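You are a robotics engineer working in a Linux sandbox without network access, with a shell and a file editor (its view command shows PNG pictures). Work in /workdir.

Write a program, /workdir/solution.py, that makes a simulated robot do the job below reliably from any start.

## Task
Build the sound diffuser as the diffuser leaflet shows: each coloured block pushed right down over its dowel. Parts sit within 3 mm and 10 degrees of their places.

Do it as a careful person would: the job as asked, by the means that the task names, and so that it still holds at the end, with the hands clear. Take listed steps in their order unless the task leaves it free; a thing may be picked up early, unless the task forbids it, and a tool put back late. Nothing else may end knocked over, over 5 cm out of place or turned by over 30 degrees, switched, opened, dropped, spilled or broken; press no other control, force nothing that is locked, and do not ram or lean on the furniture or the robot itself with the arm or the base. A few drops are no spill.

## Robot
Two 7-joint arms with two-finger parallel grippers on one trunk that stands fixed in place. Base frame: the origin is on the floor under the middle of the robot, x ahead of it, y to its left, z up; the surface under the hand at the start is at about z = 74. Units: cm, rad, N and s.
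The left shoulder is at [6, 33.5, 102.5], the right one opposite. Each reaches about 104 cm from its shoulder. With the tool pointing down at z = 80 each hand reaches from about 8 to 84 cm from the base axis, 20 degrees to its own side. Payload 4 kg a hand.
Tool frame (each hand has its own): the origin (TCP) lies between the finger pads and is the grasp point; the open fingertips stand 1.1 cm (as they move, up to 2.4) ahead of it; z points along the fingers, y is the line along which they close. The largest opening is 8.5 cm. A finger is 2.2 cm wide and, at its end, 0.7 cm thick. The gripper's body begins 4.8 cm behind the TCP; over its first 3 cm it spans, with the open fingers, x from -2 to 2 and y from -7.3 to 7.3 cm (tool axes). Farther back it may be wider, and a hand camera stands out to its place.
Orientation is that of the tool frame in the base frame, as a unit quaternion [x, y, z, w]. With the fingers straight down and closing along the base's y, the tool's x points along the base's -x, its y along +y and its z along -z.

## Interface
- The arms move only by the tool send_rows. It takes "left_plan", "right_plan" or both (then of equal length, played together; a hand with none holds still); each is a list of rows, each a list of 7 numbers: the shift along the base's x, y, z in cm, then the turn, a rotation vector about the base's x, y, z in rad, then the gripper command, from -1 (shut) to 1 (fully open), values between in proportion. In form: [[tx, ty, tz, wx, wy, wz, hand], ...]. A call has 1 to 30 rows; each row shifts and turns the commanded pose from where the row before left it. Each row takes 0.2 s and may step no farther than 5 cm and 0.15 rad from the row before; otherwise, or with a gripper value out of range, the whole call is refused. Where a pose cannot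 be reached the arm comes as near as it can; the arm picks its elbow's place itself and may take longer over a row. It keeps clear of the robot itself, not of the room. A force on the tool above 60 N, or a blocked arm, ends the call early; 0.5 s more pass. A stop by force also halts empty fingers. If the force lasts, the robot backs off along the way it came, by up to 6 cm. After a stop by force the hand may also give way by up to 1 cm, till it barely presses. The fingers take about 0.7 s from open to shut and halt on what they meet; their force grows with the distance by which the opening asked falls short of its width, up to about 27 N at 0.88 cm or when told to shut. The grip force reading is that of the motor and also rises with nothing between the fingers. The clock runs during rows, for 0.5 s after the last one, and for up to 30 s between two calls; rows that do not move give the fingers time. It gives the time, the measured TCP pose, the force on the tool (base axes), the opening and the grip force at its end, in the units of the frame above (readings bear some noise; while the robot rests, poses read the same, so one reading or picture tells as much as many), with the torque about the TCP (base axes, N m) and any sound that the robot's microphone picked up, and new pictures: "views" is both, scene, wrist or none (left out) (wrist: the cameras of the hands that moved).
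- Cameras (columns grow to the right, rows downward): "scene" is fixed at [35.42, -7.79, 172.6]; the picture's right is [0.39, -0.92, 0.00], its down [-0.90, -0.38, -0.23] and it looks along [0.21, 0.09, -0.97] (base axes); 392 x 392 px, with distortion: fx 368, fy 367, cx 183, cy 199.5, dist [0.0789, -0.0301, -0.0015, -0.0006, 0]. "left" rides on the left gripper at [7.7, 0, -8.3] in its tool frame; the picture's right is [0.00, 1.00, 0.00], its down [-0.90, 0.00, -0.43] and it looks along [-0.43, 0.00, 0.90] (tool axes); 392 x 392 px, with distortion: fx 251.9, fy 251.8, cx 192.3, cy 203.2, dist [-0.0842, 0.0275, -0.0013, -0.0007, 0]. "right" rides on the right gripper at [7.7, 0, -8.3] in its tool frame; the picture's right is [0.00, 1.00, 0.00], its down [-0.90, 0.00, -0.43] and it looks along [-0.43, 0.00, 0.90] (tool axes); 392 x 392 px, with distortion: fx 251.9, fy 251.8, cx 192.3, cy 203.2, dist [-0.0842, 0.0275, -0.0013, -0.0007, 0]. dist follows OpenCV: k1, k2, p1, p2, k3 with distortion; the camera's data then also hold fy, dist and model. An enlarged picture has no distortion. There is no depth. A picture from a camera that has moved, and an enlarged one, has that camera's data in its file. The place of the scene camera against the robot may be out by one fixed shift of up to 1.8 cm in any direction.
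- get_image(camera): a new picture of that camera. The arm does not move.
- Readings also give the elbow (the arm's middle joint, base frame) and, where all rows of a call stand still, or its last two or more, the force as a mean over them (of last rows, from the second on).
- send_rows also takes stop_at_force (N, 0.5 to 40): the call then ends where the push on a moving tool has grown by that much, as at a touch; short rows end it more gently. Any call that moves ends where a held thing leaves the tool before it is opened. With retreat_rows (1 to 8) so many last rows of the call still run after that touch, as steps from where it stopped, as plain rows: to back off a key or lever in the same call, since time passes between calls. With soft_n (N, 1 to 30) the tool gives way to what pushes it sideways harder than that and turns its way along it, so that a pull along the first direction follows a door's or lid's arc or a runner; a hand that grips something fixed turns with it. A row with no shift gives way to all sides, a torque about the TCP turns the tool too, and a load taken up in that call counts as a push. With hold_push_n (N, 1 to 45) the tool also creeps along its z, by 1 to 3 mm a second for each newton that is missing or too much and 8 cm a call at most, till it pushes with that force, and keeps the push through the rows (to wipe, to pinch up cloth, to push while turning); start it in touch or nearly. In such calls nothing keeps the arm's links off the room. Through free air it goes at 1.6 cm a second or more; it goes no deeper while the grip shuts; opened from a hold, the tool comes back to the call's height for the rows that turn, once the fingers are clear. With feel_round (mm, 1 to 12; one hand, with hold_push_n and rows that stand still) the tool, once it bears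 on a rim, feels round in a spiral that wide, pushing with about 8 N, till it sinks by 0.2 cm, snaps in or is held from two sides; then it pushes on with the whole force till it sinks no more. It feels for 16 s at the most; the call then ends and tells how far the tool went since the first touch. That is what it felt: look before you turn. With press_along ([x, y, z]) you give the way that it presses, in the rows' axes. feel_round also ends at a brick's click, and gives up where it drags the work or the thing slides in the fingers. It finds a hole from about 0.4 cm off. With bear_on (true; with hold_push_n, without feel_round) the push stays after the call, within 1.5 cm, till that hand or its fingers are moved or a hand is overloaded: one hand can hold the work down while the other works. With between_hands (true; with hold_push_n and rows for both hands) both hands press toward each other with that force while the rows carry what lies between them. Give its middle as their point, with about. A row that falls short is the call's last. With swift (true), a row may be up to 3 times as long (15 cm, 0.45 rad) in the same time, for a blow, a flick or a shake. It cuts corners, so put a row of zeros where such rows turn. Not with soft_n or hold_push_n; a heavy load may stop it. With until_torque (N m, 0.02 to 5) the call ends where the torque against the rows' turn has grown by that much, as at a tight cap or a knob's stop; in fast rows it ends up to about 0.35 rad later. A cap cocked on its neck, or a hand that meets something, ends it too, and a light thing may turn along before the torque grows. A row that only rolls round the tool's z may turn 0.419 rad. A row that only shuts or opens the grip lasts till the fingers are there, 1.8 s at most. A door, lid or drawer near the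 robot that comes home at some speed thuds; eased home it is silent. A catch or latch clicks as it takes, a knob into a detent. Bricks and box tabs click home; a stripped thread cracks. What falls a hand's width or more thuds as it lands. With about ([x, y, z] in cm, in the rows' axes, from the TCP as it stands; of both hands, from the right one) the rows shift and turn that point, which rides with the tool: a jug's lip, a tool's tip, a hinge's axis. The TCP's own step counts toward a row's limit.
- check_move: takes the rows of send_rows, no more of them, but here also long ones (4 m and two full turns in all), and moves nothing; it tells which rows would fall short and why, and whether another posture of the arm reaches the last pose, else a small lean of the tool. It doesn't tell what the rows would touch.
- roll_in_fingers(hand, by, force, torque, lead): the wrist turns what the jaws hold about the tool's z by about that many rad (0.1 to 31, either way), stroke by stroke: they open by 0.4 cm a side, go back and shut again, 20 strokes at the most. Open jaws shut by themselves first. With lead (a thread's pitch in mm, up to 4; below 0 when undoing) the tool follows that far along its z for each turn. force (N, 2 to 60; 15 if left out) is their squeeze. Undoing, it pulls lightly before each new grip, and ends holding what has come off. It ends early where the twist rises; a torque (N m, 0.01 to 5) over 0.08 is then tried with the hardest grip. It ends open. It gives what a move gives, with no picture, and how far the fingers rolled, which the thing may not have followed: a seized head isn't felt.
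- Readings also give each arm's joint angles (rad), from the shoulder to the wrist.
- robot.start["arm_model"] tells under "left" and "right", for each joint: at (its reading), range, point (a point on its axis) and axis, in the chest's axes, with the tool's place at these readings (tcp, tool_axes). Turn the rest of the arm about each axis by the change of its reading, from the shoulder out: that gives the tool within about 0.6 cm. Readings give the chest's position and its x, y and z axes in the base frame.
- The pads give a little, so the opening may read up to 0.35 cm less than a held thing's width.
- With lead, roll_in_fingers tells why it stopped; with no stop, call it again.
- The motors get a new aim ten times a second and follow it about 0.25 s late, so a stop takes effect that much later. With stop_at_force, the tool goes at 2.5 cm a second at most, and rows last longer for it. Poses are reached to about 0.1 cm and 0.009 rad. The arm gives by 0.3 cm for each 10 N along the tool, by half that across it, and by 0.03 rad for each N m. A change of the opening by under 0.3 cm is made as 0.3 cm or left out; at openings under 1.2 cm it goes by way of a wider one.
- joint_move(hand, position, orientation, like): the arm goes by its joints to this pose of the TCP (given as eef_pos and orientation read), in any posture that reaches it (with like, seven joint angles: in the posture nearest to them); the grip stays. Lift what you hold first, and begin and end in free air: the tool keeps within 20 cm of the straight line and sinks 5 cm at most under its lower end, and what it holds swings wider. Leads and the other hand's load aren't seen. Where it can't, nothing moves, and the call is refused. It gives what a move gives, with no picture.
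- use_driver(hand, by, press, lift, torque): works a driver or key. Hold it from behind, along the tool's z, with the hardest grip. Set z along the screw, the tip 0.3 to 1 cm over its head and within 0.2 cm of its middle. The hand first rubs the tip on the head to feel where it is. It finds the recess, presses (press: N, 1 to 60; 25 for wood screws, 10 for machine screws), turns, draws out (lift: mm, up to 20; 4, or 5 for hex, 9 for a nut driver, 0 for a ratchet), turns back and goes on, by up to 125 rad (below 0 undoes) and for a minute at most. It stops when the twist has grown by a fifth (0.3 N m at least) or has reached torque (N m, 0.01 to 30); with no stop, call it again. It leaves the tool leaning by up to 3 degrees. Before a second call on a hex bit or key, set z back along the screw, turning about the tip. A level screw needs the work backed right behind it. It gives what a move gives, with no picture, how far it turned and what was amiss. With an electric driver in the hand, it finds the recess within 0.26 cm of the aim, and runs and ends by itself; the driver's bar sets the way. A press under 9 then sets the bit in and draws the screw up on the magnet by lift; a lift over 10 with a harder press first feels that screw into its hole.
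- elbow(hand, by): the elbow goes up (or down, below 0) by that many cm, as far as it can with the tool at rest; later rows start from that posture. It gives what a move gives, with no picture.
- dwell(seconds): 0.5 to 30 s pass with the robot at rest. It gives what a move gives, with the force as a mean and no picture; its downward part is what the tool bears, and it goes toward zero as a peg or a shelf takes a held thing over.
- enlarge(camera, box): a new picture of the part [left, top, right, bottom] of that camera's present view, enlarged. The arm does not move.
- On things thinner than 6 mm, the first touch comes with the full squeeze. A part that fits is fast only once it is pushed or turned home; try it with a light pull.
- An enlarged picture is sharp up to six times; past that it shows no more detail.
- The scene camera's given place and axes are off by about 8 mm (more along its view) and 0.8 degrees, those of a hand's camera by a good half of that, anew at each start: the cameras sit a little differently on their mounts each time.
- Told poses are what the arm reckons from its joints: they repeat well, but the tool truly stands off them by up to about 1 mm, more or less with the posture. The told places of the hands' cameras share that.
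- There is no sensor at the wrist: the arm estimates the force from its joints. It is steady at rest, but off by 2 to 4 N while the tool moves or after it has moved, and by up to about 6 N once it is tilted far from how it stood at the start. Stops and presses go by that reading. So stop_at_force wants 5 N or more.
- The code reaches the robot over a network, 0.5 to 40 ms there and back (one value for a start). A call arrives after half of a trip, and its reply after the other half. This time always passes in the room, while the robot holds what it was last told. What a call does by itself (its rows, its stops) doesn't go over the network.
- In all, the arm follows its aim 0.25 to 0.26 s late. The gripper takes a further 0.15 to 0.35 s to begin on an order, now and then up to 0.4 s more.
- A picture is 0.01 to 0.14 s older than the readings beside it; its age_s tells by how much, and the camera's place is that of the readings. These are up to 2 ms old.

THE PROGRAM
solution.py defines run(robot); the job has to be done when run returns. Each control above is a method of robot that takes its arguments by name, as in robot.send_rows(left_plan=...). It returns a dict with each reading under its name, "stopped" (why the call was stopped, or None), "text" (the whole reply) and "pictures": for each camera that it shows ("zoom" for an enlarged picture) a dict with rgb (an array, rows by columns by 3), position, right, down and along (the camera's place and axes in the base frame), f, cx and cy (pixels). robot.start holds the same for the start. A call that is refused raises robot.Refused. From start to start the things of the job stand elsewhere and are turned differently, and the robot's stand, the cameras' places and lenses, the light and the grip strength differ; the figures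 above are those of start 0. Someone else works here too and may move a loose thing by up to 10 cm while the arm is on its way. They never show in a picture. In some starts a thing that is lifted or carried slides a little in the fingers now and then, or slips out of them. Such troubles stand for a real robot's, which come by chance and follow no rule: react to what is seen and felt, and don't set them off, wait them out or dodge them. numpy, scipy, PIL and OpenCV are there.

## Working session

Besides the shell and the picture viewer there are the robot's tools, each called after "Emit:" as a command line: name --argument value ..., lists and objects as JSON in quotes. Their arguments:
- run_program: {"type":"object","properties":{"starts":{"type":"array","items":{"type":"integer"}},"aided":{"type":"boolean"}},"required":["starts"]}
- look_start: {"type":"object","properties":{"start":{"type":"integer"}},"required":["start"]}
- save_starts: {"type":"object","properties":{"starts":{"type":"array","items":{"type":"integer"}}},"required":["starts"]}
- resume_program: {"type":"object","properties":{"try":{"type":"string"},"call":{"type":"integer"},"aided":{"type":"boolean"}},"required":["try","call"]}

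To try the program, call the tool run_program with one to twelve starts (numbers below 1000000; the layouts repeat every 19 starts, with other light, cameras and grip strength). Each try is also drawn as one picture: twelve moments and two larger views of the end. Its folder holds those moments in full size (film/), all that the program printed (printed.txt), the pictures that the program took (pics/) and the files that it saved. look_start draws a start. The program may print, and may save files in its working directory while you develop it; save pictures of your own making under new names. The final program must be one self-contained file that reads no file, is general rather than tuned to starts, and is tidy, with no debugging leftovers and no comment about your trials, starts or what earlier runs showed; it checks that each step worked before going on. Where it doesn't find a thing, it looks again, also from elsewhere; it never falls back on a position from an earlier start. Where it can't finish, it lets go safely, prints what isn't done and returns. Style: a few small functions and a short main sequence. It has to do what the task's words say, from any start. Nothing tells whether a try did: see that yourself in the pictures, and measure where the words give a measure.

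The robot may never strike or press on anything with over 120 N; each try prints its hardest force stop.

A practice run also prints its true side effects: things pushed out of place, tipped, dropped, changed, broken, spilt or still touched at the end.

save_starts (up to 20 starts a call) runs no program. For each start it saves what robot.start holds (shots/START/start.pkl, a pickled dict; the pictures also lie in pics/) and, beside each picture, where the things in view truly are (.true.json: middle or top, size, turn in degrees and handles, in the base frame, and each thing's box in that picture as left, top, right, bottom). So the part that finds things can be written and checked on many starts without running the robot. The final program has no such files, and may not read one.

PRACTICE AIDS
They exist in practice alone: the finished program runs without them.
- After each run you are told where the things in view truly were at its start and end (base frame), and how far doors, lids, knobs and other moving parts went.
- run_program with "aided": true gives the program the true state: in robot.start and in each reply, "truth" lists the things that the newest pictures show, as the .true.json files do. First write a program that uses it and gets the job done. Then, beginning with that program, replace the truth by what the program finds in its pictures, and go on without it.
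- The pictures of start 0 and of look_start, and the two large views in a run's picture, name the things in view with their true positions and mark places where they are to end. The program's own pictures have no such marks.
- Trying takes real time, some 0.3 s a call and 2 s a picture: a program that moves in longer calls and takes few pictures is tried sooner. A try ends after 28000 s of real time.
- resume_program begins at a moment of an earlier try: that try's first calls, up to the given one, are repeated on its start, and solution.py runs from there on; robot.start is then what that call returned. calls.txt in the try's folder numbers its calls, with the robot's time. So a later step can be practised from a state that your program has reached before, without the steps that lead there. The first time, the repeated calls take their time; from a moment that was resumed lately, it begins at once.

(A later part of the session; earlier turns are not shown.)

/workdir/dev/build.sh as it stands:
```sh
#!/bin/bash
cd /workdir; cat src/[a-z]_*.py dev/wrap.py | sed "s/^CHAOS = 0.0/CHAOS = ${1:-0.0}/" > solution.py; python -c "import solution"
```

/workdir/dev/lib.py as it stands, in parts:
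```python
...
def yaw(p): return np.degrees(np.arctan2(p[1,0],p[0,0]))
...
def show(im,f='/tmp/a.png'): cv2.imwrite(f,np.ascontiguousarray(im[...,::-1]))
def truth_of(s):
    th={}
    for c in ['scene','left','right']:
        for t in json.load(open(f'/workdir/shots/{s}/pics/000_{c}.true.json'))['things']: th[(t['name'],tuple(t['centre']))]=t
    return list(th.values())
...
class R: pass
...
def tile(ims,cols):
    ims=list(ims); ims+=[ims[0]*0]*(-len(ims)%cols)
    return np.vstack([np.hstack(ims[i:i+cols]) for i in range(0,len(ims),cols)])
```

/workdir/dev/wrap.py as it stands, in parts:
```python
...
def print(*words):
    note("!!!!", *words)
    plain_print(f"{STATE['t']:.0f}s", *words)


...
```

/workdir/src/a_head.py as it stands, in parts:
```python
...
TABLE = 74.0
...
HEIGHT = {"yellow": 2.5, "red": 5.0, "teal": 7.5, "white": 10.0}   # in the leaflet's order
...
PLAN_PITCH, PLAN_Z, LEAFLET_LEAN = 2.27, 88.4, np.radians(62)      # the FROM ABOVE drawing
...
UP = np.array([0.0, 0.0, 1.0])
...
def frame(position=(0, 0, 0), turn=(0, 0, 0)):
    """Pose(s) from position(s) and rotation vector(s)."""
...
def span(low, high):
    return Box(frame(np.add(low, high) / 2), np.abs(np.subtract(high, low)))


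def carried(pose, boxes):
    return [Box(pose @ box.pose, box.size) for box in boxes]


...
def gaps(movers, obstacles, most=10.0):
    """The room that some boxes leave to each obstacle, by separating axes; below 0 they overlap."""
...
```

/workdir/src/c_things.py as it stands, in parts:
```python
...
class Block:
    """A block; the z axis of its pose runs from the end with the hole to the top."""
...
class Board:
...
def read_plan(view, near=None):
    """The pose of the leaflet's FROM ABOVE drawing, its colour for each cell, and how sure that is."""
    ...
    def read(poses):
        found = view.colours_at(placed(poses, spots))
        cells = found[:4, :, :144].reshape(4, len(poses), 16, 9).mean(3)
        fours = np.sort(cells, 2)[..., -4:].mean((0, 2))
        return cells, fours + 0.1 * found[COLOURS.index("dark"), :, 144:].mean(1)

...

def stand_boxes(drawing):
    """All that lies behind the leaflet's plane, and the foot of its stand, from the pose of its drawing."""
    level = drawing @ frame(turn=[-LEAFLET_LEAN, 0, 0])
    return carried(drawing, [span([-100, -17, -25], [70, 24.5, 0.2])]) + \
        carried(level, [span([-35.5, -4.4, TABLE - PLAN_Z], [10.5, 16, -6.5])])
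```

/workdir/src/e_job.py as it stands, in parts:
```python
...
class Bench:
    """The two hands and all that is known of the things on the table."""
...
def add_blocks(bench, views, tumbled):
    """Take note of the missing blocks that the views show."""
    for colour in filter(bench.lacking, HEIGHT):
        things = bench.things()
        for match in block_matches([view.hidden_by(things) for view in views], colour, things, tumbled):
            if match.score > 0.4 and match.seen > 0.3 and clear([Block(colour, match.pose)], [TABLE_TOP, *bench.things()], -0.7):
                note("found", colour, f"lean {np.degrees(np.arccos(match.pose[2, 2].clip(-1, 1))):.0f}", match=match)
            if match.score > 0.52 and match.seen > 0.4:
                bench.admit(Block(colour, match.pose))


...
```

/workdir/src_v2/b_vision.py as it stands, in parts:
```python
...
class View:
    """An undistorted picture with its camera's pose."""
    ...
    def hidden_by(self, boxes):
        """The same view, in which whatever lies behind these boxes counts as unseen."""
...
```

```bash
cd /workdir; python - <<'E'
s=open('src/c_things.py').read()
i=s.index('def stand_boxes')
s=s[:i]+'''def stand_boxes(drawing):
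    """The leaflet, its stand and whatever stands in line with them, from the pose of its drawing."""
    level = drawing @ frame(turn=[-LEAFLET_LEAN, 0, 0])
    leaning = [span([-34.5, -7.5, -3], [9.5, 24.5, 0.2]), span([-100, -20, -30], [70, 24.5, -4])]
    return carried(drawing, leaning) + carried(level, [span([-35.5, -4.4, TABLE - PLAN_Z], [10.5, 16, -6.5])])
'''
open('src/c_things.py','w').write(s)
E
cat > dev/t13.py <<'E'
exec(open('/workdir/dev/lib.py').read())
ims=[]
for s in range(19):
    r=R(); r.start=pickle.load(open(f'/workdir/shots/{s}/start.pkl','rb')); b=Bench(r)
    v=View(r.start['pictures']['scene'],b.tint); d,b.plan,_=read_plan(v); b.stand=stand_boxes(d)
    B=[Block(t['name'].split()[0],frame([*t['centre'][:2],74+HEIGHT[t['name'].split()[0]]/2],np.radians(t['yaw'])*UP)) for t in truth_of(s) if 'block' in t['name']]
    print(s,d[:3,3].round(),round(yaw(d)),gaps(B,b.stand).round(1),end=' | ')
    im=v.rgb.astype(np.uint8).copy(); im[np.isfinite(v.hidden_by(b.stand).depth)]//=2; ims.append(cv2.resize(im,(300,300)))
show(tile(ims,5))
E
python dev/t13.py
```

```text
0 [ 86. -14.  88.] -89 [3.6 3.  2.8] | 1 [ 86. -18.  88.] -89 [ 3.1 -2.8  2.1] | 2 [ 86. -12.  88.] -91 [2.7 2.9 2. ] | 3 [ 92. -25.  88.] -91 [3.1 3.2 2.4] | 4 [ 86. -12.  88.] -90 [3.4 3.5 2.7] | 5 [ 85. -15.  88.] -92 [3.1 3.1 2.4] | 6 [ 85. -14.  88.] -91 [1.6 1.3 0.9] | 7 [ 86. -13.  88.] -90 [2.6 2.8 1.9] | 8 [ 91. -14.  88.] -90 [6.3 6.1 5.6] | 9 [87. -3. 88.] -92 [2.8 0.2 1.8] | 10 [ 85. -13.  88.] -90 [1.9 2.2 1.2] | 11 [ 86. -17.  88.] -90 [2.4 2.6 1.7] | 12 [ 86. -25.  88.] -90 [2.1 2.4 1.4] | 13 [ 86. -14.  88.] -90 [3.  3.2 2.3] | 14 [ 90. -17.  88.] -91 [2.4 2.6 1.7] | 15 [92. -7. 88.] -92 [2.3 2.5 1.6] | 16 [ 88. -13.  88.] -90 [3.8 3.9 3.1] | 17 [ 88. -13.  88.] -91 [4.5 4.5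 3.8] | 18 [ 87. -14.  88.] -90 [2.6 2.8 1.9] | 
```

View /tmp/a.png

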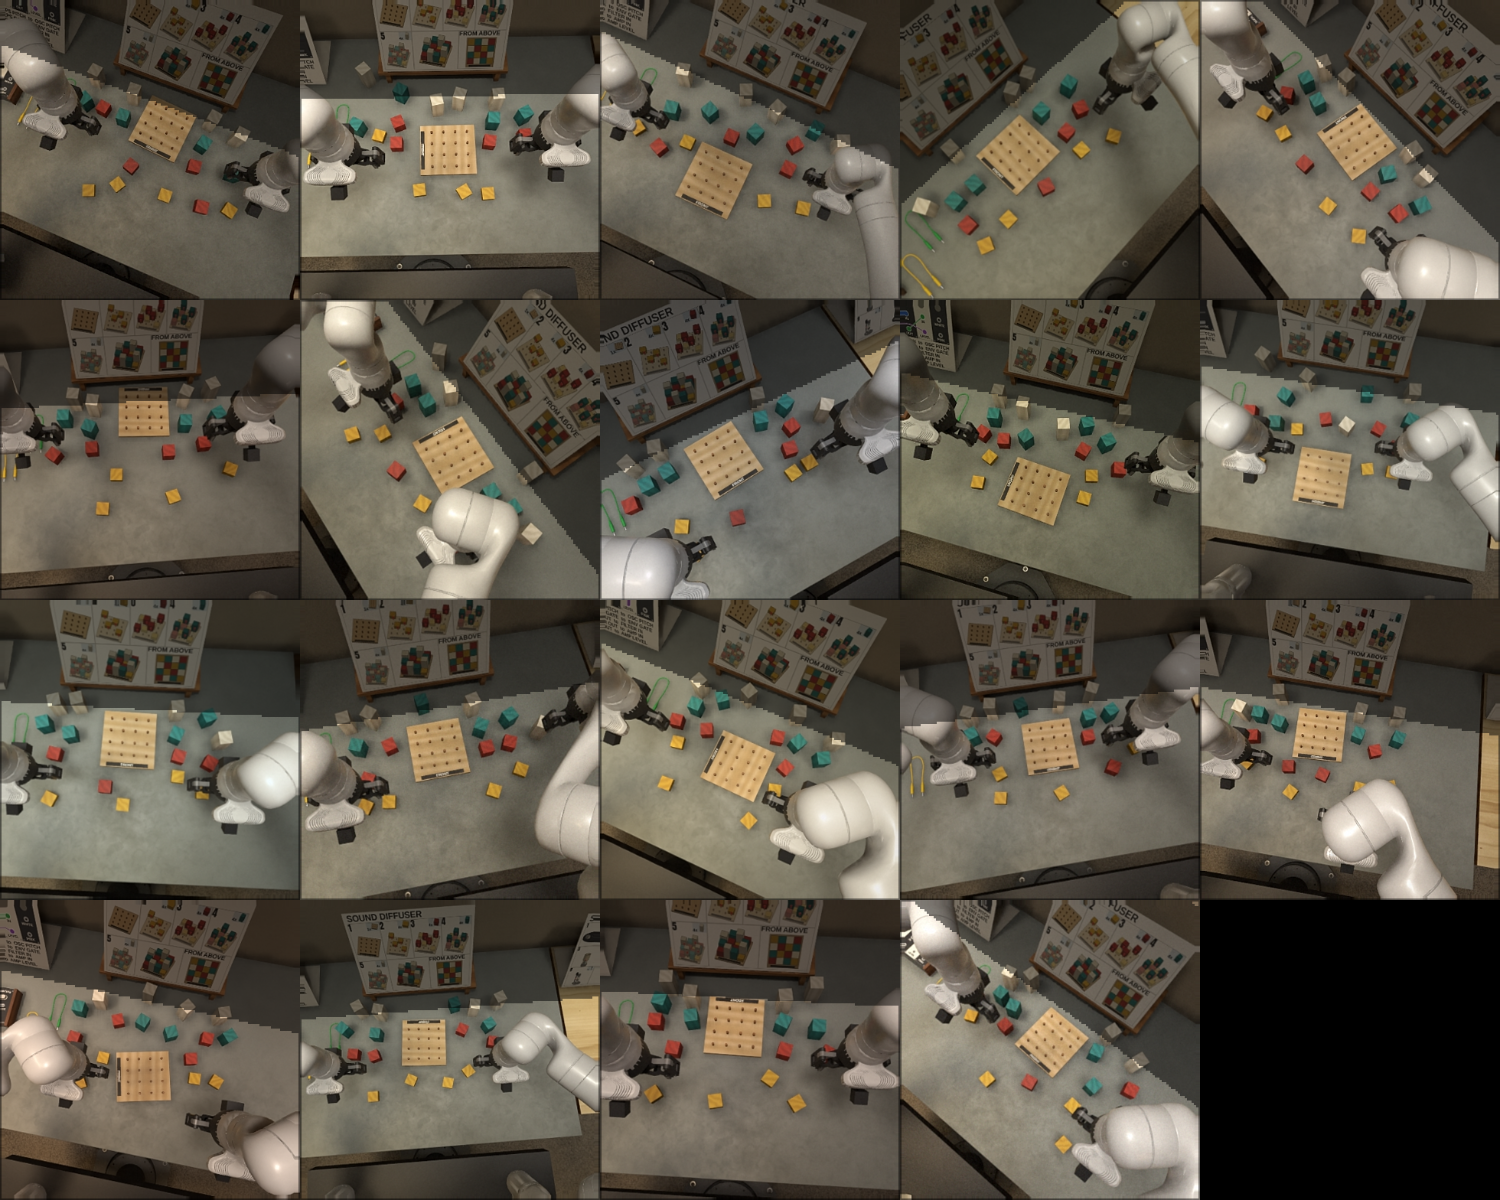

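```bash
cd /workdir; python - <<'E'
s=open('src/c_things.py').read()
i=s.index('def stand_boxes')
s=s[:i]+'''def stand_boxes(drawing):
    """The leaflet and its stand, from the pose of its drawing."""
    level = drawing @ frame(turn=[-LEAFLET_LEAN, 0, 0])
    return [*carried(drawing, [span([-34.5, -7.5, -3], [9.5, 24.5, 0.2])]),
            *carried(level, [span([-35.5, -4.4, TABLE - PLAN_Z], [10.5, 16, -6.5])])]
'''
open('src/c_things.py','w').write(s)
s=open('src/e_job.py').read()
s=s.replace("if match.score > 0.52 and match.seen > 0.4:","if match.score > 0.55 and match.seen > 0.4:")
open('src/e_job.py','w').write(s)
E
dev/build.sh; cat dev/exp_drag.py >> solution.py
```

```text
(no output)
```

Emit:
run_program --starts '[13]' --aided true

```text
start 13: the program ran to its end; ended at 126 s after 75 calls; force stops 0; side effects: none; picture: runs/014_start13/film.png
truly, at the start (base frame, cm): diffuser backboard middle [61.2, -3.1, 75.3], turned -90.0 degrees; yellow block middle [45.0, 16.3, 75.2], turned -101.0 degrees; yellow block middle [53.4, 15.7, 75.2], turned -70.0 degrees; yellow block middle [43.6, -4.2, 75.2], turned -67.0 degrees; yellow block middle [55.7, -33.1, 75.2], turned 16.0 degrees; red block middle [58.1, 27.1, 76.5], turned -107.0 degrees; red block middle [66.7, 16.0, 76.5], turned -42.0 degrees; red block middle [61.6, -16.9, 76.5], turned -87.0 degrees; red block middle [49.3, -23.1, 76.5], turned 148.0 degrees; teal block middle [67.7, 23.2, 77.7], turned -71.0 degrees; teal block middle [76.4, 5.1, 77.7], turned -71.0 degrees; teal block middle [68.4, -18.2, 77.7], turned -82.0 degrees; teal block middle [69.2, -26.3, 77.7], turned -67.0 degrees; white block middle [74.7, 23.4, 79.0], turned 157.0 degrees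; white block middle [76.7, 15.5, 79.0], turned -99.0 degrees; white block middle [75.7, -8.7, 79.0], turned -104.0 degrees
truly, at the end (base frame, cm): diffuser backboard middle [61.2, -3.1, 75.3], turned -90.0 degrees; yellow block middle [45.0, 16.3, 75.2], turned -101.0 degrees; yellow block middle [53.4, 15.7, 75.2], turned -70.0 degrees; yellow block middle [43.6, -4.2, 75.2], turned -67.0 degrees; yellow block middle [55.7, -33.1, 75.2], turned 16.0 degrees; red block middle [58.1, 27.1, 76.5], turned -107.0 degrees; red block middle [66.7, 16.0, 76.5], turned -42.0 degrees; red block middle [61.6, -16.9, 76.5], turned -87.0 degrees; red block middle [49.3, -23.1, 76.5], turned 148.0 degrees; teal block middle [67.7, 23.2, 77.7], turned -71.0 degrees; teal block middle [76.4, 5.1, 77.7], turned -71.0 degrees; teal block middle [68.4, -18.2, 77.7], turned -82.0 degrees; teal block middle [69.2, -26.3, 77.7], turned -67.0 degrees; white block middle [33.6, 6.6, 76.0], turned 124.0 degrees; white block middle [76.7, 15.5, 79.0], turned -99.0 degrees; white block middle [75.7, -8.7, 79.0], turned -104.0 degrees
0 asked [-4  9  0] got [-3.7  8.6  0. ] 120.0 125.0 [([0.2, -0.7, 2.8], 'stopped in row 11 (left hand):'), ([2.3, -0.8, 6.0], None)]
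126s Traceback (most recent call last):
  File "solution.py", line 1464, in run
    plain_run(Proxy(robot))
    ~~~~~~~~~^^^^^^^^^^^^^^
  File "solution.py", line 1488, in plain_run
    drag(bench, bench.hands[0], frame(np.r_[[[0, 0, 0]], np.outer(f, a), a + np.outer(f, b)]) @ tool)
    ~~~~^^^^^^^^^^^^^^^^^^^^^^^^^^^^^^^^^^^^^^^^^^^^^^^^^^^^^^^^^^^^^^^^^^^^^^^^^^^^^^^^^^^^^^^^^^^^^
  File "solution.py", line 1313, in drag
    hand.move(at_least(hand.aim, SAFE_Z))
    ~~~~~~~~~^^^^^^^^^^^^^^^^^^^^^^^^^^^^
  File "solution.py", line 717, in move
    raise Trouble(f"the {self.side} hand did not get where it should: {reply['stopped']}")
<run_path>.Trouble: the left hand did not get where it should: None

done 125.7 cpu 13 calls 76
```

```bash
cd /workdir && wc -l src/*.py dev/*.py && cat dev/build.sh && cat dev/wrap.py && cat dev/exp_drag.py
```

```text
   153 src/a_head.py
   246 src/b_vision.py
   202 src/c_things.py
   155 src/d_arm.py
   624 src/e_job.py
    25 dev/base.py
    38 dev/col.py
    31 dev/col2.py
    24 dev/col3.py
    31 dev/col4.py
    20 dev/exp_drag.py
    68 dev/geo.py
    32 dev/lib.py
    31 dev/replay.py
    14 dev/slips.py
     7 dev/t1.py
    24 dev/t10.py
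     9 dev/t11.py
    14 dev/t12.py
     9 dev/t13.py
    30 dev/t2.py
    17 dev/t3.py
     8 dev/t4.py
    17 dev/t5.py
    15 dev/t6.py
    37 dev/t7.py
    15 dev/t8.py
    11 dev/t9.py
    11 dev/v1.py
     9 dev/v2.py
    90 dev/wrap.py
  2017 total
#!/bin/bash
cd /workdir; cat src/[a-z]_*.py dev/wrap.py | sed "s/^CHAOS = 0.0/CHAOS = ${1:-0.0}/" > solution.py; python -c "import solution"


# ================================================================ development wrapper
import pickle, time, traceback, io
np.set_printoptions(suppress=True, linewidth=200)
LOG, STATE = [], {"t": 0.0, "truth": [], "n": 0}


CHAOS = 0.0
EXTRA = []


def note(*words, match=None, patch=None):
    text = " ".join(str(w) for w in words)
    if patch is not None:
        EXTRA.append((STATE["n"], text, patch))
    if match is not None:
        p = match.pose
        text += f" s{match.score:.2f} v{match.seen:.2f} at {p[:3, 3].round(2)} {np.degrees(np.arctan2(p[1, 0], p[0, 0])):.1f}"
        near = [(np.linalg.norm(p[:2, 3] - t["centre"][:2]), t) for t in STATE["truth"] if ("board" in t["name"]) == ("board" in text or "calib" in text)]
        if near:
            t = min(near, key=lambda n: n[0])[1]
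            text += f" | {t['name'][0]} {(p[:3, 3] - t['centre']).round(2)} tilt{t['tilt']}"
    STATE["out"].write(f"{STATE['n']:4d} {STATE['t']:6.1f} {text}\n"); STATE["out"].flush()


class Proxy:
    def __init__(self, robot):
        self.robot, self.start, self.Refused = robot, robot.start, robot.Refused
        self.keep("start", {}, robot.start)

    def keep(self, name, args, reply):
        STATE["n"] = len(LOG)
        LOG.append((name, args, reply))
        STATE["t"] = reply.get("time_s", STATE["t"])
        if reply.get("pictures") and "truth" in reply:
            STATE["truth"] = reply["truth"]
        for line in reply.get("text", "").splitlines():
            if "sound" in line or "heard" in line or "thud" in line:
                note("   SOUND", line)
        if reply.get("stopped") and "as much as was asked" not in reply["stopped"]:
            note("   STOP", reply["stopped"][:110])
        if name == "check_move" and "every row" not in reply["text"]:
            note("   CHECK", reply["text"][:200])

    def sabotage(self, args):
        """Practice only: opens the fingers in the middle of a carry."""
        key = [k for k in args if k.endswith("_plan")][0]
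        rows = args[key]
        if "rng" not in STATE:
            STATE["rng"], STATE["drops"] = np.random.default_rng(int(self.start["pictures"]["scene"]["rgb"].sum())), 0
        if rows[0][6] > -1 or len(args) > 1 or np.abs(np.array(rows)[:, :3]).sum() < 1.5 or STATE["drops"] >= 5 or STATE["rng"].random() > CHAOS:
            return False
        STATE["drops"] += 1
        k = min(int(STATE["rng"].integers(len(rows))) + 1, 24)
        args[key] = rows[:k] + [r[:6] + [0.2] for r in (rows[k:] + [[0] * 7] * 3)[:3]]
        return True

    def __getattr__(self, name):
        def call(**args):
            if STATE["t"] > 2000:
                raise RuntimeError("practice time limit")
            drop = name == "send_rows" and CHAOS and self.sabotage(args)
            reply = getattr(self.robot, name)(**args)
            if drop:
                reply["stopped"] = "CHAOS: the held thing left the tool"
            self.keep(name, args, reply)
            return reply
        return call


plain_run, plain_print = run, print


def print(*words):
    note("!!!!", *words)
    plain_print(f"{STATE['t']:.0f}s", *words)


def run(robot):
    STATE["out"] = open(STATE.get("file", "notes.txt"), "w")
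    t0 = time.process_time()
    try:
        plain_run(Proxy(robot))
    except Exception:
        print(traceback.format_exc()[-900:])
    plain_print("done", STATE["t"], "cpu", round(time.process_time() - t0), "calls", len(LOG))
    if "file" not in STATE:
        pickle.dump(LOG, open("log.pkl", "wb"))
        pickle.dump(EXTRA, open("extra.pkl", "wb"))


def plain_run(robot):
    global take_stock
    bench = Bench(robot); set_up(bench); take_stock(bench)
    block = min((b for b in bench.loose if b.colour == "white"), key=lambda b: b.pose[0, 3])
    lying = (level_frames([37], [0], TABLE + 2, np.arange(12) * np.pi / 6)[:, None] @ frame(turn=[0, np.pi / 2, 0]) @ spins(4)).reshape(-1, 4, 4)
    bench.move = move = best_move(bench, block, GRIPS["white"], lying)
    approach(bench, move); pick(bench, move); set_down(bench, move)
    def truth():
        bench.park(); bench.scene_view()
        return [t for t in STATE["truth"] if t["name"].startswith("white") and t["tilt"] > 45][0]
    take_stock = lambda b: None
    for tilt, heading, a, b in ((0, 0, (0, 9), (-4, 0)), (30, 0, (0, -9), (4, 0)), (45, -0.5, (-3, 3), (0, 6)), (20, -1.57, (0, -9), (3, 0))):
        t = truth(); block.pose = frame(t["centre"] - block.pose[:3, 3]) @ block.pose
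        tool = frame(block.pose[:3, 3] + 2.5 * UP, [0, -np.radians(tilt), 0]) @ tool_frame(FINGERTIP * UP, heading)
        a, b = np.r_[a, 0], np.r_[b, 0]; f = np.linspace(0.25, 1, 4)
        drag(bench, bench.hands[0], frame(np.r_[[[0, 0, 0]], np.outer(f, a), a + np.outer(f, b)]) @ tool)
        u = truth()
        plain_print(tilt, "asked", a + b, "got", np.subtract(u["centre"], t["centre"]).round(1), t["yaw"], u["yaw"], [(r[2].get("left_force"), r[2]["stopped"] and r[2]["stopped"][:30]) for r in LOG[-8:] if r[1].get("stop_at_force")])
```

```bash
cd /workdir && cat src/a_head.py src/b_vision.py
```

```text
"""Build the sound diffuser that the leaflet shows.

The scene camera reads the leaflet's plan and finds the parts. Each hand camera is calibrated
on the backboard and then guides its hand. The blocks go on in the leaflet's order, lowest first.
Units are cm, rad and N; poses are 4 x 4 matrices in the base frame.
"""
import copy
import functools
import itertools
from collections import namedtuple
from contextlib import suppress

import cv2
import numpy as np
from scipy.optimize import least_squares, linear_sum_assignment
from scipy.spatial.transform import Rotation

TABLE = 74.0
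SIDE, BEVEL = 4.0, 0.01                                            # of a block's square
HEIGHT = {"yellow": 2.5, "red": 5.0, "teal": 7.5, "white": 10.0}   # in the leaflet's order
BOARD = np.array([18.0, 19.4, 1.2])     # its frame: on the top face, y away from FRONT
STRIP = np.array([14.05, 1.3, 0.0])     # the dark FRONT label
STRIP_Y, GRID_Y, PITCH = -8.82, 0.7, 4.175
DOWEL_RADIUS, DOWEL_HEIGHT = 0.4, 1.4
CELLS = list(itertools.product(range(4), repeat=2))    # (column from the left, row from FRONT)
PLAN_PITCH, PLAN_Z, LEAFLET_LEAN = 2.27, 88.4, np.radians(62)      # the FROM ABOVE drawing
COLOURS = [*HEIGHT, "wood", "dark"]

UP = np.array([0.0, 0.0, 1.0])
RANDOM = np.random.default_rng(0)
inverse = np.linalg.inv


class Trouble(Exception):
    """A step did not work; the message says what was seen or felt."""


# ---------------------------------------------------------------- geometry

Box = namedtuple("Box", "pose size")


def frame(position=(0, 0, 0), turn=(0, 0, 0)):
    """Pose(s) from position(s) and rotation vector(s)."""
    position, turn = np.broadcast_arrays(np.asarray(position, float), np.asarray(turn, float))
    pose = np.zeros(position.shape[:-1] + (4, 4))
    pose[..., :3, :3] = Rotation.from_rotvec(turn.reshape(-1, 3).copy()).as_matrix().reshape(pose[..., :3, :3].shape)
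    pose[..., :3, 3], pose[..., 3, 3] = position, 1
    return pose


def grid(*axes):
    return np.stack(np.meshgrid(*axes, indexing="ij"), -1).reshape(-1, len(axes))


def level_frames(xs, ys, z, yaws):
    spots = grid(xs, ys, [z], yaws)
    return frame(spots[:, :3], spots[:, 3:] * UP)


def spins(count):
    """That many even turns about the z axis."""
    return frame(turn=np.outer(np.arange(count) * 2 * np.pi / count, UP))


def turned(pose, vectors):
    return vectors @ np.swapaxes(pose[..., :3, :3], -1, -2)


def placed(pose, points):
    return turned(pose, points) + pose[..., None, :3, 3]


def nudged(pose, step, axes=np.eye(3)):
    """The pose shifted by step[:3] and turned about its origin by step[3:], along the given axes."""
    moved = frame(turn=step[..., 3:] @ axes.T) @ pose
    moved[..., :3, 3] = pose[..., :3, 3] + step[..., :3] @ axes.T
    return moved


def raised(pose, by):
    return frame(by * UP) @ pose


def at_least(pose, height):
    return raised(pose, max(0.0, height - pose[2, 3]))


def step_between(a, b):
    return np.r_[b[:3, 3] - a[:3, 3], Rotation.from_matrix(b[:3, :3] @ a[:3, :3].T).as_rotvec()]


def distance(a, b):
    return np.linalg.norm(a[..., :3, 3] - b[..., :3, 3], axis=-1)


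def unit(vectors):
    return vectors / np.linalg.norm(vectors, axis=-1, keepdims=True)


def span(low, high):
    return Box(frame(np.add(low, high) / 2), np.abs(np.subtract(high, low)))


def carried(pose, boxes):
    return [Box(pose @ box.pose, box.size) for box in boxes]


def padded(boxes, margin):
    return [Box(box.pose, box.size + 2 * margin) for box in boxes]


def corners(box):
    return placed(box.pose, grid(*[(-0.5, 0.5)] * 3) * box.size)


def lowest(poses, boxes):
    """For each pose, the height of the lowest corner of the boxes that it carries."""
    return np.min([poses[..., 2, :] @ box.pose[:, 3] - np.abs(poses[..., 2, :3] @ box.pose[:3, :3]) @ box.size / 2
                   for box in boxes], 0)


def gaps(movers, obstacles, most=10.0):
    """The room that some boxes leave to each obstacle, by separating axes; below 0 they overlap."""
    a, b = (np.reshape([box.pose for box in boxes], (-1, 4, 4)) for boxes in (movers, obstacles))
    half_a, half_b = (np.reshape([box.size for box in boxes], (-1, 3)) / 2 for boxes in (movers, obstacles))
    room = np.full((len(a), len(b)), most)
    i, j = np.nonzero(distance(a[:, None], b) - np.linalg.norm(half_a, axis=1)[:, None] - np.linalg.norm(half_b, axis=1) < most)
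    turn_a, turn_b = a[i, :3, :3], b[j, :3, :3]
    across = np.cross(turn_a[..., None], turn_b[:, :, None], axis=1).reshape(-1, 3, 9)
    axes = np.concatenate([turn_a, turn_b, across], 2).swapaxes(1, 2)
    length = np.linalg.norm(axes, axis=2)
    apart = np.abs(axes @ (a[i] - b[j])[:, :3, 3:])[..., 0]
    apart -= (np.abs(axes @ turn_a) * half_a[i, None] + np.abs(axes @ turn_b) * half_b[j, None]).sum(2)
    room[i, j] = np.where(length > 0.05, apart / np.maximum(length, 0.05), -np.inf).max(1)
    return room.min(0, initial=most)


def clear(movers, obstacles, margin):
    return bool((gaps(movers, obstacles, max(margin, 0) + 0.1) > margin).all())


def first_hit(eye, rays, boxes):
    """How many ray lengths from the eye each ray first meets a box."""
    nearest = np.full(rays.shape[:-1], np.inf)
    for box in boxes:
        start = (eye - box.pose[:3, 3]) @ box.pose[:3, :3]
        slope = 1 / (rays @ box.pose[:3, :3] + 1e-12)
        a, b = (-box.size / 2 - start) * slope, (box.size / 2 - start) * slope
        enter, leave = np.minimum(a, b).max(-1), np.maximum(a, b).min(-1)
        nearest = np.where((enter < leave) & (enter > 0), np.minimum(nearest, enter), nearest)
    return nearest


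# ---------------------------------------------------------------- pictures

def log_colours(rgb):
    """log(R/G), log(B/G) and log(G) of each pixel."""
    logs = np.log(cv2.blur(rgb.astype(np.float32), (3, 3)) + 2)
    return np.dstack([logs[..., 0] - logs[..., 1], logs[..., 2] - logs[..., 1], logs[..., 1]])


def table_tint(rgb):
    """The colour that the grey table has in this camera."""
    logs = log_colours(rgb)
    return np.median(logs[(logs[..., 2] > 4) & (np.abs(logs[..., :2]) < 0.3).all(2)], 0)


def colour_maps(rgb, tint):
    """For each of COLOURS, how well each pixel suits it (0 to 1)."""
    red, blue, light = np.moveaxis(log_colours(rgb) - tint, 2, 0)
    warmth = red - blue + 0.18 * light      # shade is warmer than light

    def within(value, low, high, soft):
        return np.clip(np.minimum(value - low, high - value) / soft + 0.5, 0, 1)

    return np.float32([
        within(red, 0.1, 0.32 - 0.16 * blue, 0.1) * within(blue, -9, -0.46, 0.16),
        within(red, 0.42, 9, 0.14) * within(red + 0.5 * blue, 0.33, 9, 0.1),
        within(red, -9, -0.2, 0.14) * within(blue, -0.45, 9, 0.1),
        within(red - blue + 0.2 * np.maximum(light, 0), 0.045, 9, 0.08)
        * within(warmth, -0.02, 0.39, 0.12) * within(red, -0.05, 9, 0.08) * within(light, -1.5, 9, 0.2),
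        within(warmth, 0.26, 9, 0.1) * within(red, 0.06, 0.42, 0.06) * within(blue, -0.65, 0, 0.1) * within(light, -1.3, 9, 0.2),
        within(red, -0.15, 0.3, 0.1) * within(blue, -0.4, 0.2, 0.1) * within(light, -9, -0.3, 0.2)])


def edge_maps(rgb, bins=8):
    """For each direction, each pixel's distance from the nearest edge that runs that way."""
    smooth = cv2.GaussianBlur(rgb, (0, 0), 0.9)
    gain = 1000 / (cv2.blur(smooth.mean(2), (5, 5))[..., None] + 80)
    du, dv = (cv2.Sobel(smooth, cv2.CV_32F, *order, scale=1 / 8) * gain for order in ((1, 0), (0, 1)))
    edges = cv2.Canny(du.astype(np.int16), dv.astype(np.int16), 15, 22, L2gradient=True) > 0
    way = (np.arctan2(2 * (du * dv).sum(2), (du * du - dv * dv).sum(2)) + np.pi) / (2 * np.pi) * bins
    return np.array([cv2.distanceTransform(np.uint8(~edges | (np.abs((way - k + bins / 2) % bins - bins / 2) > 1)),
                                           cv2.DIST_L2, 3) for k in range(bins)])


class View:
    """An undistorted picture with its camera's pose."""

    def __init__(self, picture, tint, mount=np.eye(4)):
        self.focal = np.array([picture["f"], picture.get("fy", picture["f"])])
        self.middle = np.array([picture["cx"], picture["cy"]])
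        self.size = np.array(picture["rgb"].shape[1::-1])
        lens = np.array([[self.focal[0], 0, self.middle[0]], [0, self.focal[1], self.middle[1]], [0, 0, 1]])
        warp = cv2.initUndistortRectifyMap(lens, np.array(picture.get("dist", [0] * 5), float), None, lens,
                                           tuple(self.size.tolist()), cv2.CV_32F)
        self.rgb = cv2.remap(np.float32(picture["rgb"]), *warp, cv2.INTER_CUBIC, borderMode=cv2.BORDER_REPLICATE).clip(0, 255)
        self.colours, self.edges = colour_maps(self.rgb, tint), edge_maps(self.rgb)
        axes = Rotation.from_matrix(np.c_[picture["right"], picture["down"], picture["along"]])
        self.pose = frame(picture["position"], axes.as_rotvec()) @ mount
        self.depth = np.full(self.size[::-1], np.inf)

    def moved(self, shift):
        other = copy.copy(self)
        other.pose = shift @ self.pose
        return other

    @property
    def eye(self):
        return self.pose[:3, 3]

    def project(self, points):
        local = (points - self.eye) @ self.pose[:3, :3]
        depth = np.maximum(local[..., 2], 0.1)
        return local[..., :2] / depth[..., None] * self.focal + self.middle, depth

    def rays(self, pixels):
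        flat = (pixels - self.middle) / self.focal
        return turned(self.pose, np.concatenate([flat, np.ones_like(flat[..., :1])], -1))

    def hidden_by(self, boxes):
        """The same view, in which whatever lies behind these boxes counts as unseen."""
        other = copy.copy(self)
        coarse = self.size // 3
        pixels = (grid(np.arange(coarse[1]), np.arange(coarse[0]))[:, ::-1] + 0.5) * self.size / coarse - 0.5
        depth = np.float32(first_hit(self.eye, self.rays(pixels), boxes)).reshape(coarse[::-1])
        depth = cv2.resize(depth, tuple(self.size.tolist()), interpolation=cv2.INTER_NEAREST)
        other.depth = np.minimum(self.depth, cv2.erode(depth, np.ones((5, 5))))
        return other

    def locate(self, points):
        """Row, column and depth of each point, and whether the picture shows it."""
        pixels, depth = self.project(points)
        inside = np.clip(pixels, 2, self.size - 3)
        column, row = np.moveaxis(np.rint(inside).astype(int), -1, 0)
        return row, column, depth, (inside == pixels).all(-1) & (depth < self.depth[row, column] + 0.3)

    def colours_at(self, points):
        row, column, _, shown = self.locate(points)
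        return self.colours[:, row, column] * shown

    def light_at(self, points):
        return cv2.remap(np.log(self.rgb.sum(2) + 20), np.float32(self.project(points)[0]), None, cv2.INTER_LINEAR)

    def frame_round(self, points):
        """The square part of the picture that holds these points, for enlarging."""
        pixels = self.project(points)[0]
        half = min(max(np.ptp(pixels, axis=0).max() * 0.55, 33), self.size.min() / 2)
        middle = np.clip((pixels.min(0) + pixels.max(0)) / 2, half, self.size - half)
        return [int(value) for value in (*(middle - half), *(middle + half))]


# ---------------------------------------------------------------- matching shapes to pictures

# Points on a thing's edges, with the edge's direction, the normals of its two faces and its index
# in COLOURS; then spots on its faces, with their normal and their index in COLOURS.
Shape = namedtuple("Shape", "points ways faces rims spots normals colours")
Match = namedtuple("Match", "pose score seen")


def joined(shapes):
    return Shape(*(np.concatenate(field) for field in zip(*shapes)))


def box_shape(box, colour, spacing):
    points, ways, faces, spots, normals = [], [], [], [], []
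    half, axis = box.size / 2, np.eye(3)
    for i, j, k in ((0, 1, 2), (1, 2, 0), (2, 0, 1)):
        count = int(np.ceil(box.size[i] / spacing))
        for a, b in itertools.product((-1, 1), repeat=2):
            for along in (np.arange(count) * 2 + 1 - count) / max(count, 1):
                points.append((along * axis[i] + a * axis[j] + b * axis[k]) * half)
                ways.append(axis[i])
                faces.append([a * axis[j], b * axis[k]])
            for side in (-1, 1) if half[j] * half[k] else ():
                spots.append((side * axis[i] + 0.55 * (a * axis[j] + b * axis[k])) * half)
                normals.append(side * axis[i])
    points, ways, faces, spots, normals = map(np.array, (points, ways, faces, spots, normals))
    index = COLOURS.index(colour)
    return Shape(placed(box.pose, points), turned(box.pose, ways), turned(box.pose, faces), np.full(len(points), index),
                 placed(box.pose, spots), turned(box.pose, normals), np.full(len(spots), index))


def score_poses(view, shape, poses, slack):
    """For each pose: how well the picture bears it out (0 to 1) and what share of its outline is in view.

    Edges may be off by slack (cm), and by a pixel in any case.
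    """
    scores, shares = [], []
    for batch in np.array_split(poses, 1 + len(poses) * len(shape.points) // 150000):
        eye = placed(inverse(batch), view.eye[None])
        facing = np.einsum("nfk,pnk->pnf", shape.faces, eye - shape.points) > 0
        points = placed(batch, shape.points)
        row, column, depth, shown = view.locate(points)
        shown &= facing.any(2)
        way = view.project(points + 0.05 * turned(batch, shape.ways))[0] - view.project(points)[0]
        bins = np.rint(np.arctan2(way[..., 1], way[..., 0]) / np.pi * len(view.edges)).astype(int) % len(view.edges)
        found = np.exp(-0.5 * (view.edges[bins, row, column] / (1.5 + slack * view.focal[0] / depth)) ** 2)
        sight = unit(eye - shape.points)
        outward = np.cross(shape.ways, sight)
        outward *= np.sign((outward * shape.faces.sum(1)).sum(2, keepdims=True))
        outward = turned(batch, outward) * (slack + 3 * depth / view.focal[0])[..., None]
        inside, outside = (view.colours[(shape.rims, *view.locate(points + side * outward)[:2])] for side in (-1, 1))
        found *= np.where(facing.all(2), 1, (0.5 + 0.5 * inside) * (1 - 0.5 * outside))
        weight = shown * (np.linalg.norm(way, axis=-1) * depth / (0.05 * view.focal[0])).clip(0, 1)
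        weight *= np.where(facing.all(2), 0.5, 1)
        outline = (found * weight).sum(1) / (weight.sum(1) + 0.5)
        shares.append(shown.sum(1) / np.maximum(facing.any(2).sum(1), 1))

        sight = eye - shape.spots
        row, column, _, shown = view.locate(placed(batch, shape.spots))
        weight = shown * ((shape.normals * sight).sum(2) / np.linalg.norm(sight, axis=2)).clip(0, 1)
        colour = (view.colours[shape.colours, row, column] * weight).sum(1) / (weight.sum(1) + 0.01)
        scores.append(outline * (0.2 + 0.8 * colour))
    return np.concatenate(scores), np.concatenate(shares)


def assess(views, shape, poses, slack):
    """score_poses over several views together."""
    scores, shares = np.swapaxes([score_poses(view, shape, poses, slack) for view in views], 0, 1)
    return (scores * shares).sum(0) / (shares.sum(0) + 1e-6), shares.mean(0)


def merit(score, seen):
    return score * np.minimum(1, seen + 0.4)


def search(views, shape, seeds, spread, count=1, axes=np.eye(3), slack=0.6, apart=3.0):
    """The best few distinct poses near the seeds; spread is how far off a seed may be."""
    merits, best = merit(*assess(views, shape, seeds, slack)), []
    while len(best) < count and merits.max() > 0.15:
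        best.append(seeds[merits.argmax()])
        merits[(distance(seeds, best[-1]) < apart) & (np.abs(seeds[:, :3, 2] @ best[-1][:3, 2]) > 0.85)] = 0
    best = np.array(best or [seeds[0]])
    for scale in (1, 0.7, 0.4, 0.25, 0.12):
        steps = RANDOM.normal(size=(len(best), 100, 6)) * spread * scale
        steps[:, 0] = 0
        trials = nudged(best[:, None], steps, axes)
        merits = merit(*assess(views, shape, trials.reshape(-1, 4, 4), slack * scale * 0.6))
        best = trials[np.arange(len(best)), merits.reshape(len(best), -1).argmax(1)]
    return best


def nearest_edges(view, pixels, across, reach):
    """How far each pixel is from the best edge across it, and that edge's weight."""
    offsets = np.arange(-reach - 1, reach + 1.01, 0.5)
    along = across[:, ::-1] * [1, -1]
    lines = np.float32(pixels[:, None] + offsets[:, None] * across[:, None])
    profile = sum(cv2.remap(view.rgb, lines + np.float32(side * along[:, None]), None, cv2.INTER_CUBIC)
                  for side in (-1, 0, 1)) / 3
    slope = np.linalg.norm(profile[:, 2:] - profile[:, :-2], axis=2) / (profile.mean((1, 2))[:, None] + 40)
    peaks = (slope[:, 1:-1] >= slope[:, :-2]) & (slope[:, 1:-1] > slope[:, 2:])
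    merit = peaks * np.sqrt(slope[:, 1:-1]) * np.exp(-(offsets[2:-2] / reach) ** 2)
    index = merit.argmax(1)
    before, peak, after = (slope[np.arange(len(index)), index + k] for k in range(3))
    offset = offsets[index + 2] + 0.25 * (before - after) / np.minimum(before - 2 * peak + after, -1e-6)
    return offset.clip(-reach, reach), peaks.any(1) * (peak / 0.05 - 0.3).clip(0, 1)


def edge_errors(view, shape, pose, neighbours, reach):
    """A row for each edge point in view: the offset of the picture's edge, its weight, and its change at the neighbouring poses."""
    points = placed(pose, shape.points)
    facing = ((turned(pose, shape.faces) * (view.eye - points)[:, None]).sum(2) > 0).any(1)
    use = facing & view.locate(points)[3]
    if use.sum() < 6:
        return np.zeros((0, 2 + len(neighbours)))
    pixels = view.project(points[use])[0]
    way = view.project(points[use] + 0.05 * turned(pose, shape.ways[use]))[0] - pixels
    across = unit(way[:, ::-1] * [1, -1])
    changes = ((view.project(placed(neighbours, shape.points[use]))[0] - pixels) * across).sum(2)
    return np.column_stack([*nearest_edges(view, pixels, across, reach), *changes])


def refine(views, shape, start, leeway, axes=np.eye(3), reach=3):
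    """Fit a pose to the pictures' edges to a fraction of a pixel, staying about within leeway of start."""
    step = np.zeros(6)
    for width in (reach, reach, 2.5, 2, 1.5, 1.5):
        pose, neighbours = nudged(start, step, axes), nudged(start, step + 1e-4 * np.eye(6), axes)
        errors = np.concatenate([edge_errors(view, shape, pose, neighbours, width) for view in views])
        offset, weight, slopes, change = errors[:, 0], errors[:, 1], errors[:, 2:] / 1e-4, np.zeros(6)
        for _ in range(4):
            trust = weight / (1 + ((offset - slopes @ change) / (0.3 * width)) ** 2) ** 2
            change = np.linalg.solve(slopes.T * trust @ slopes + np.diag(leeway ** -2.0),
                                     slopes.T * trust @ offset - step / leeway ** 2)
        step += change
    pose = nudged(start, step, axes)
    score, seen = assess(views, shape, pose[None], 0.03)
    return Match(pose, score[0], seen[0])
```

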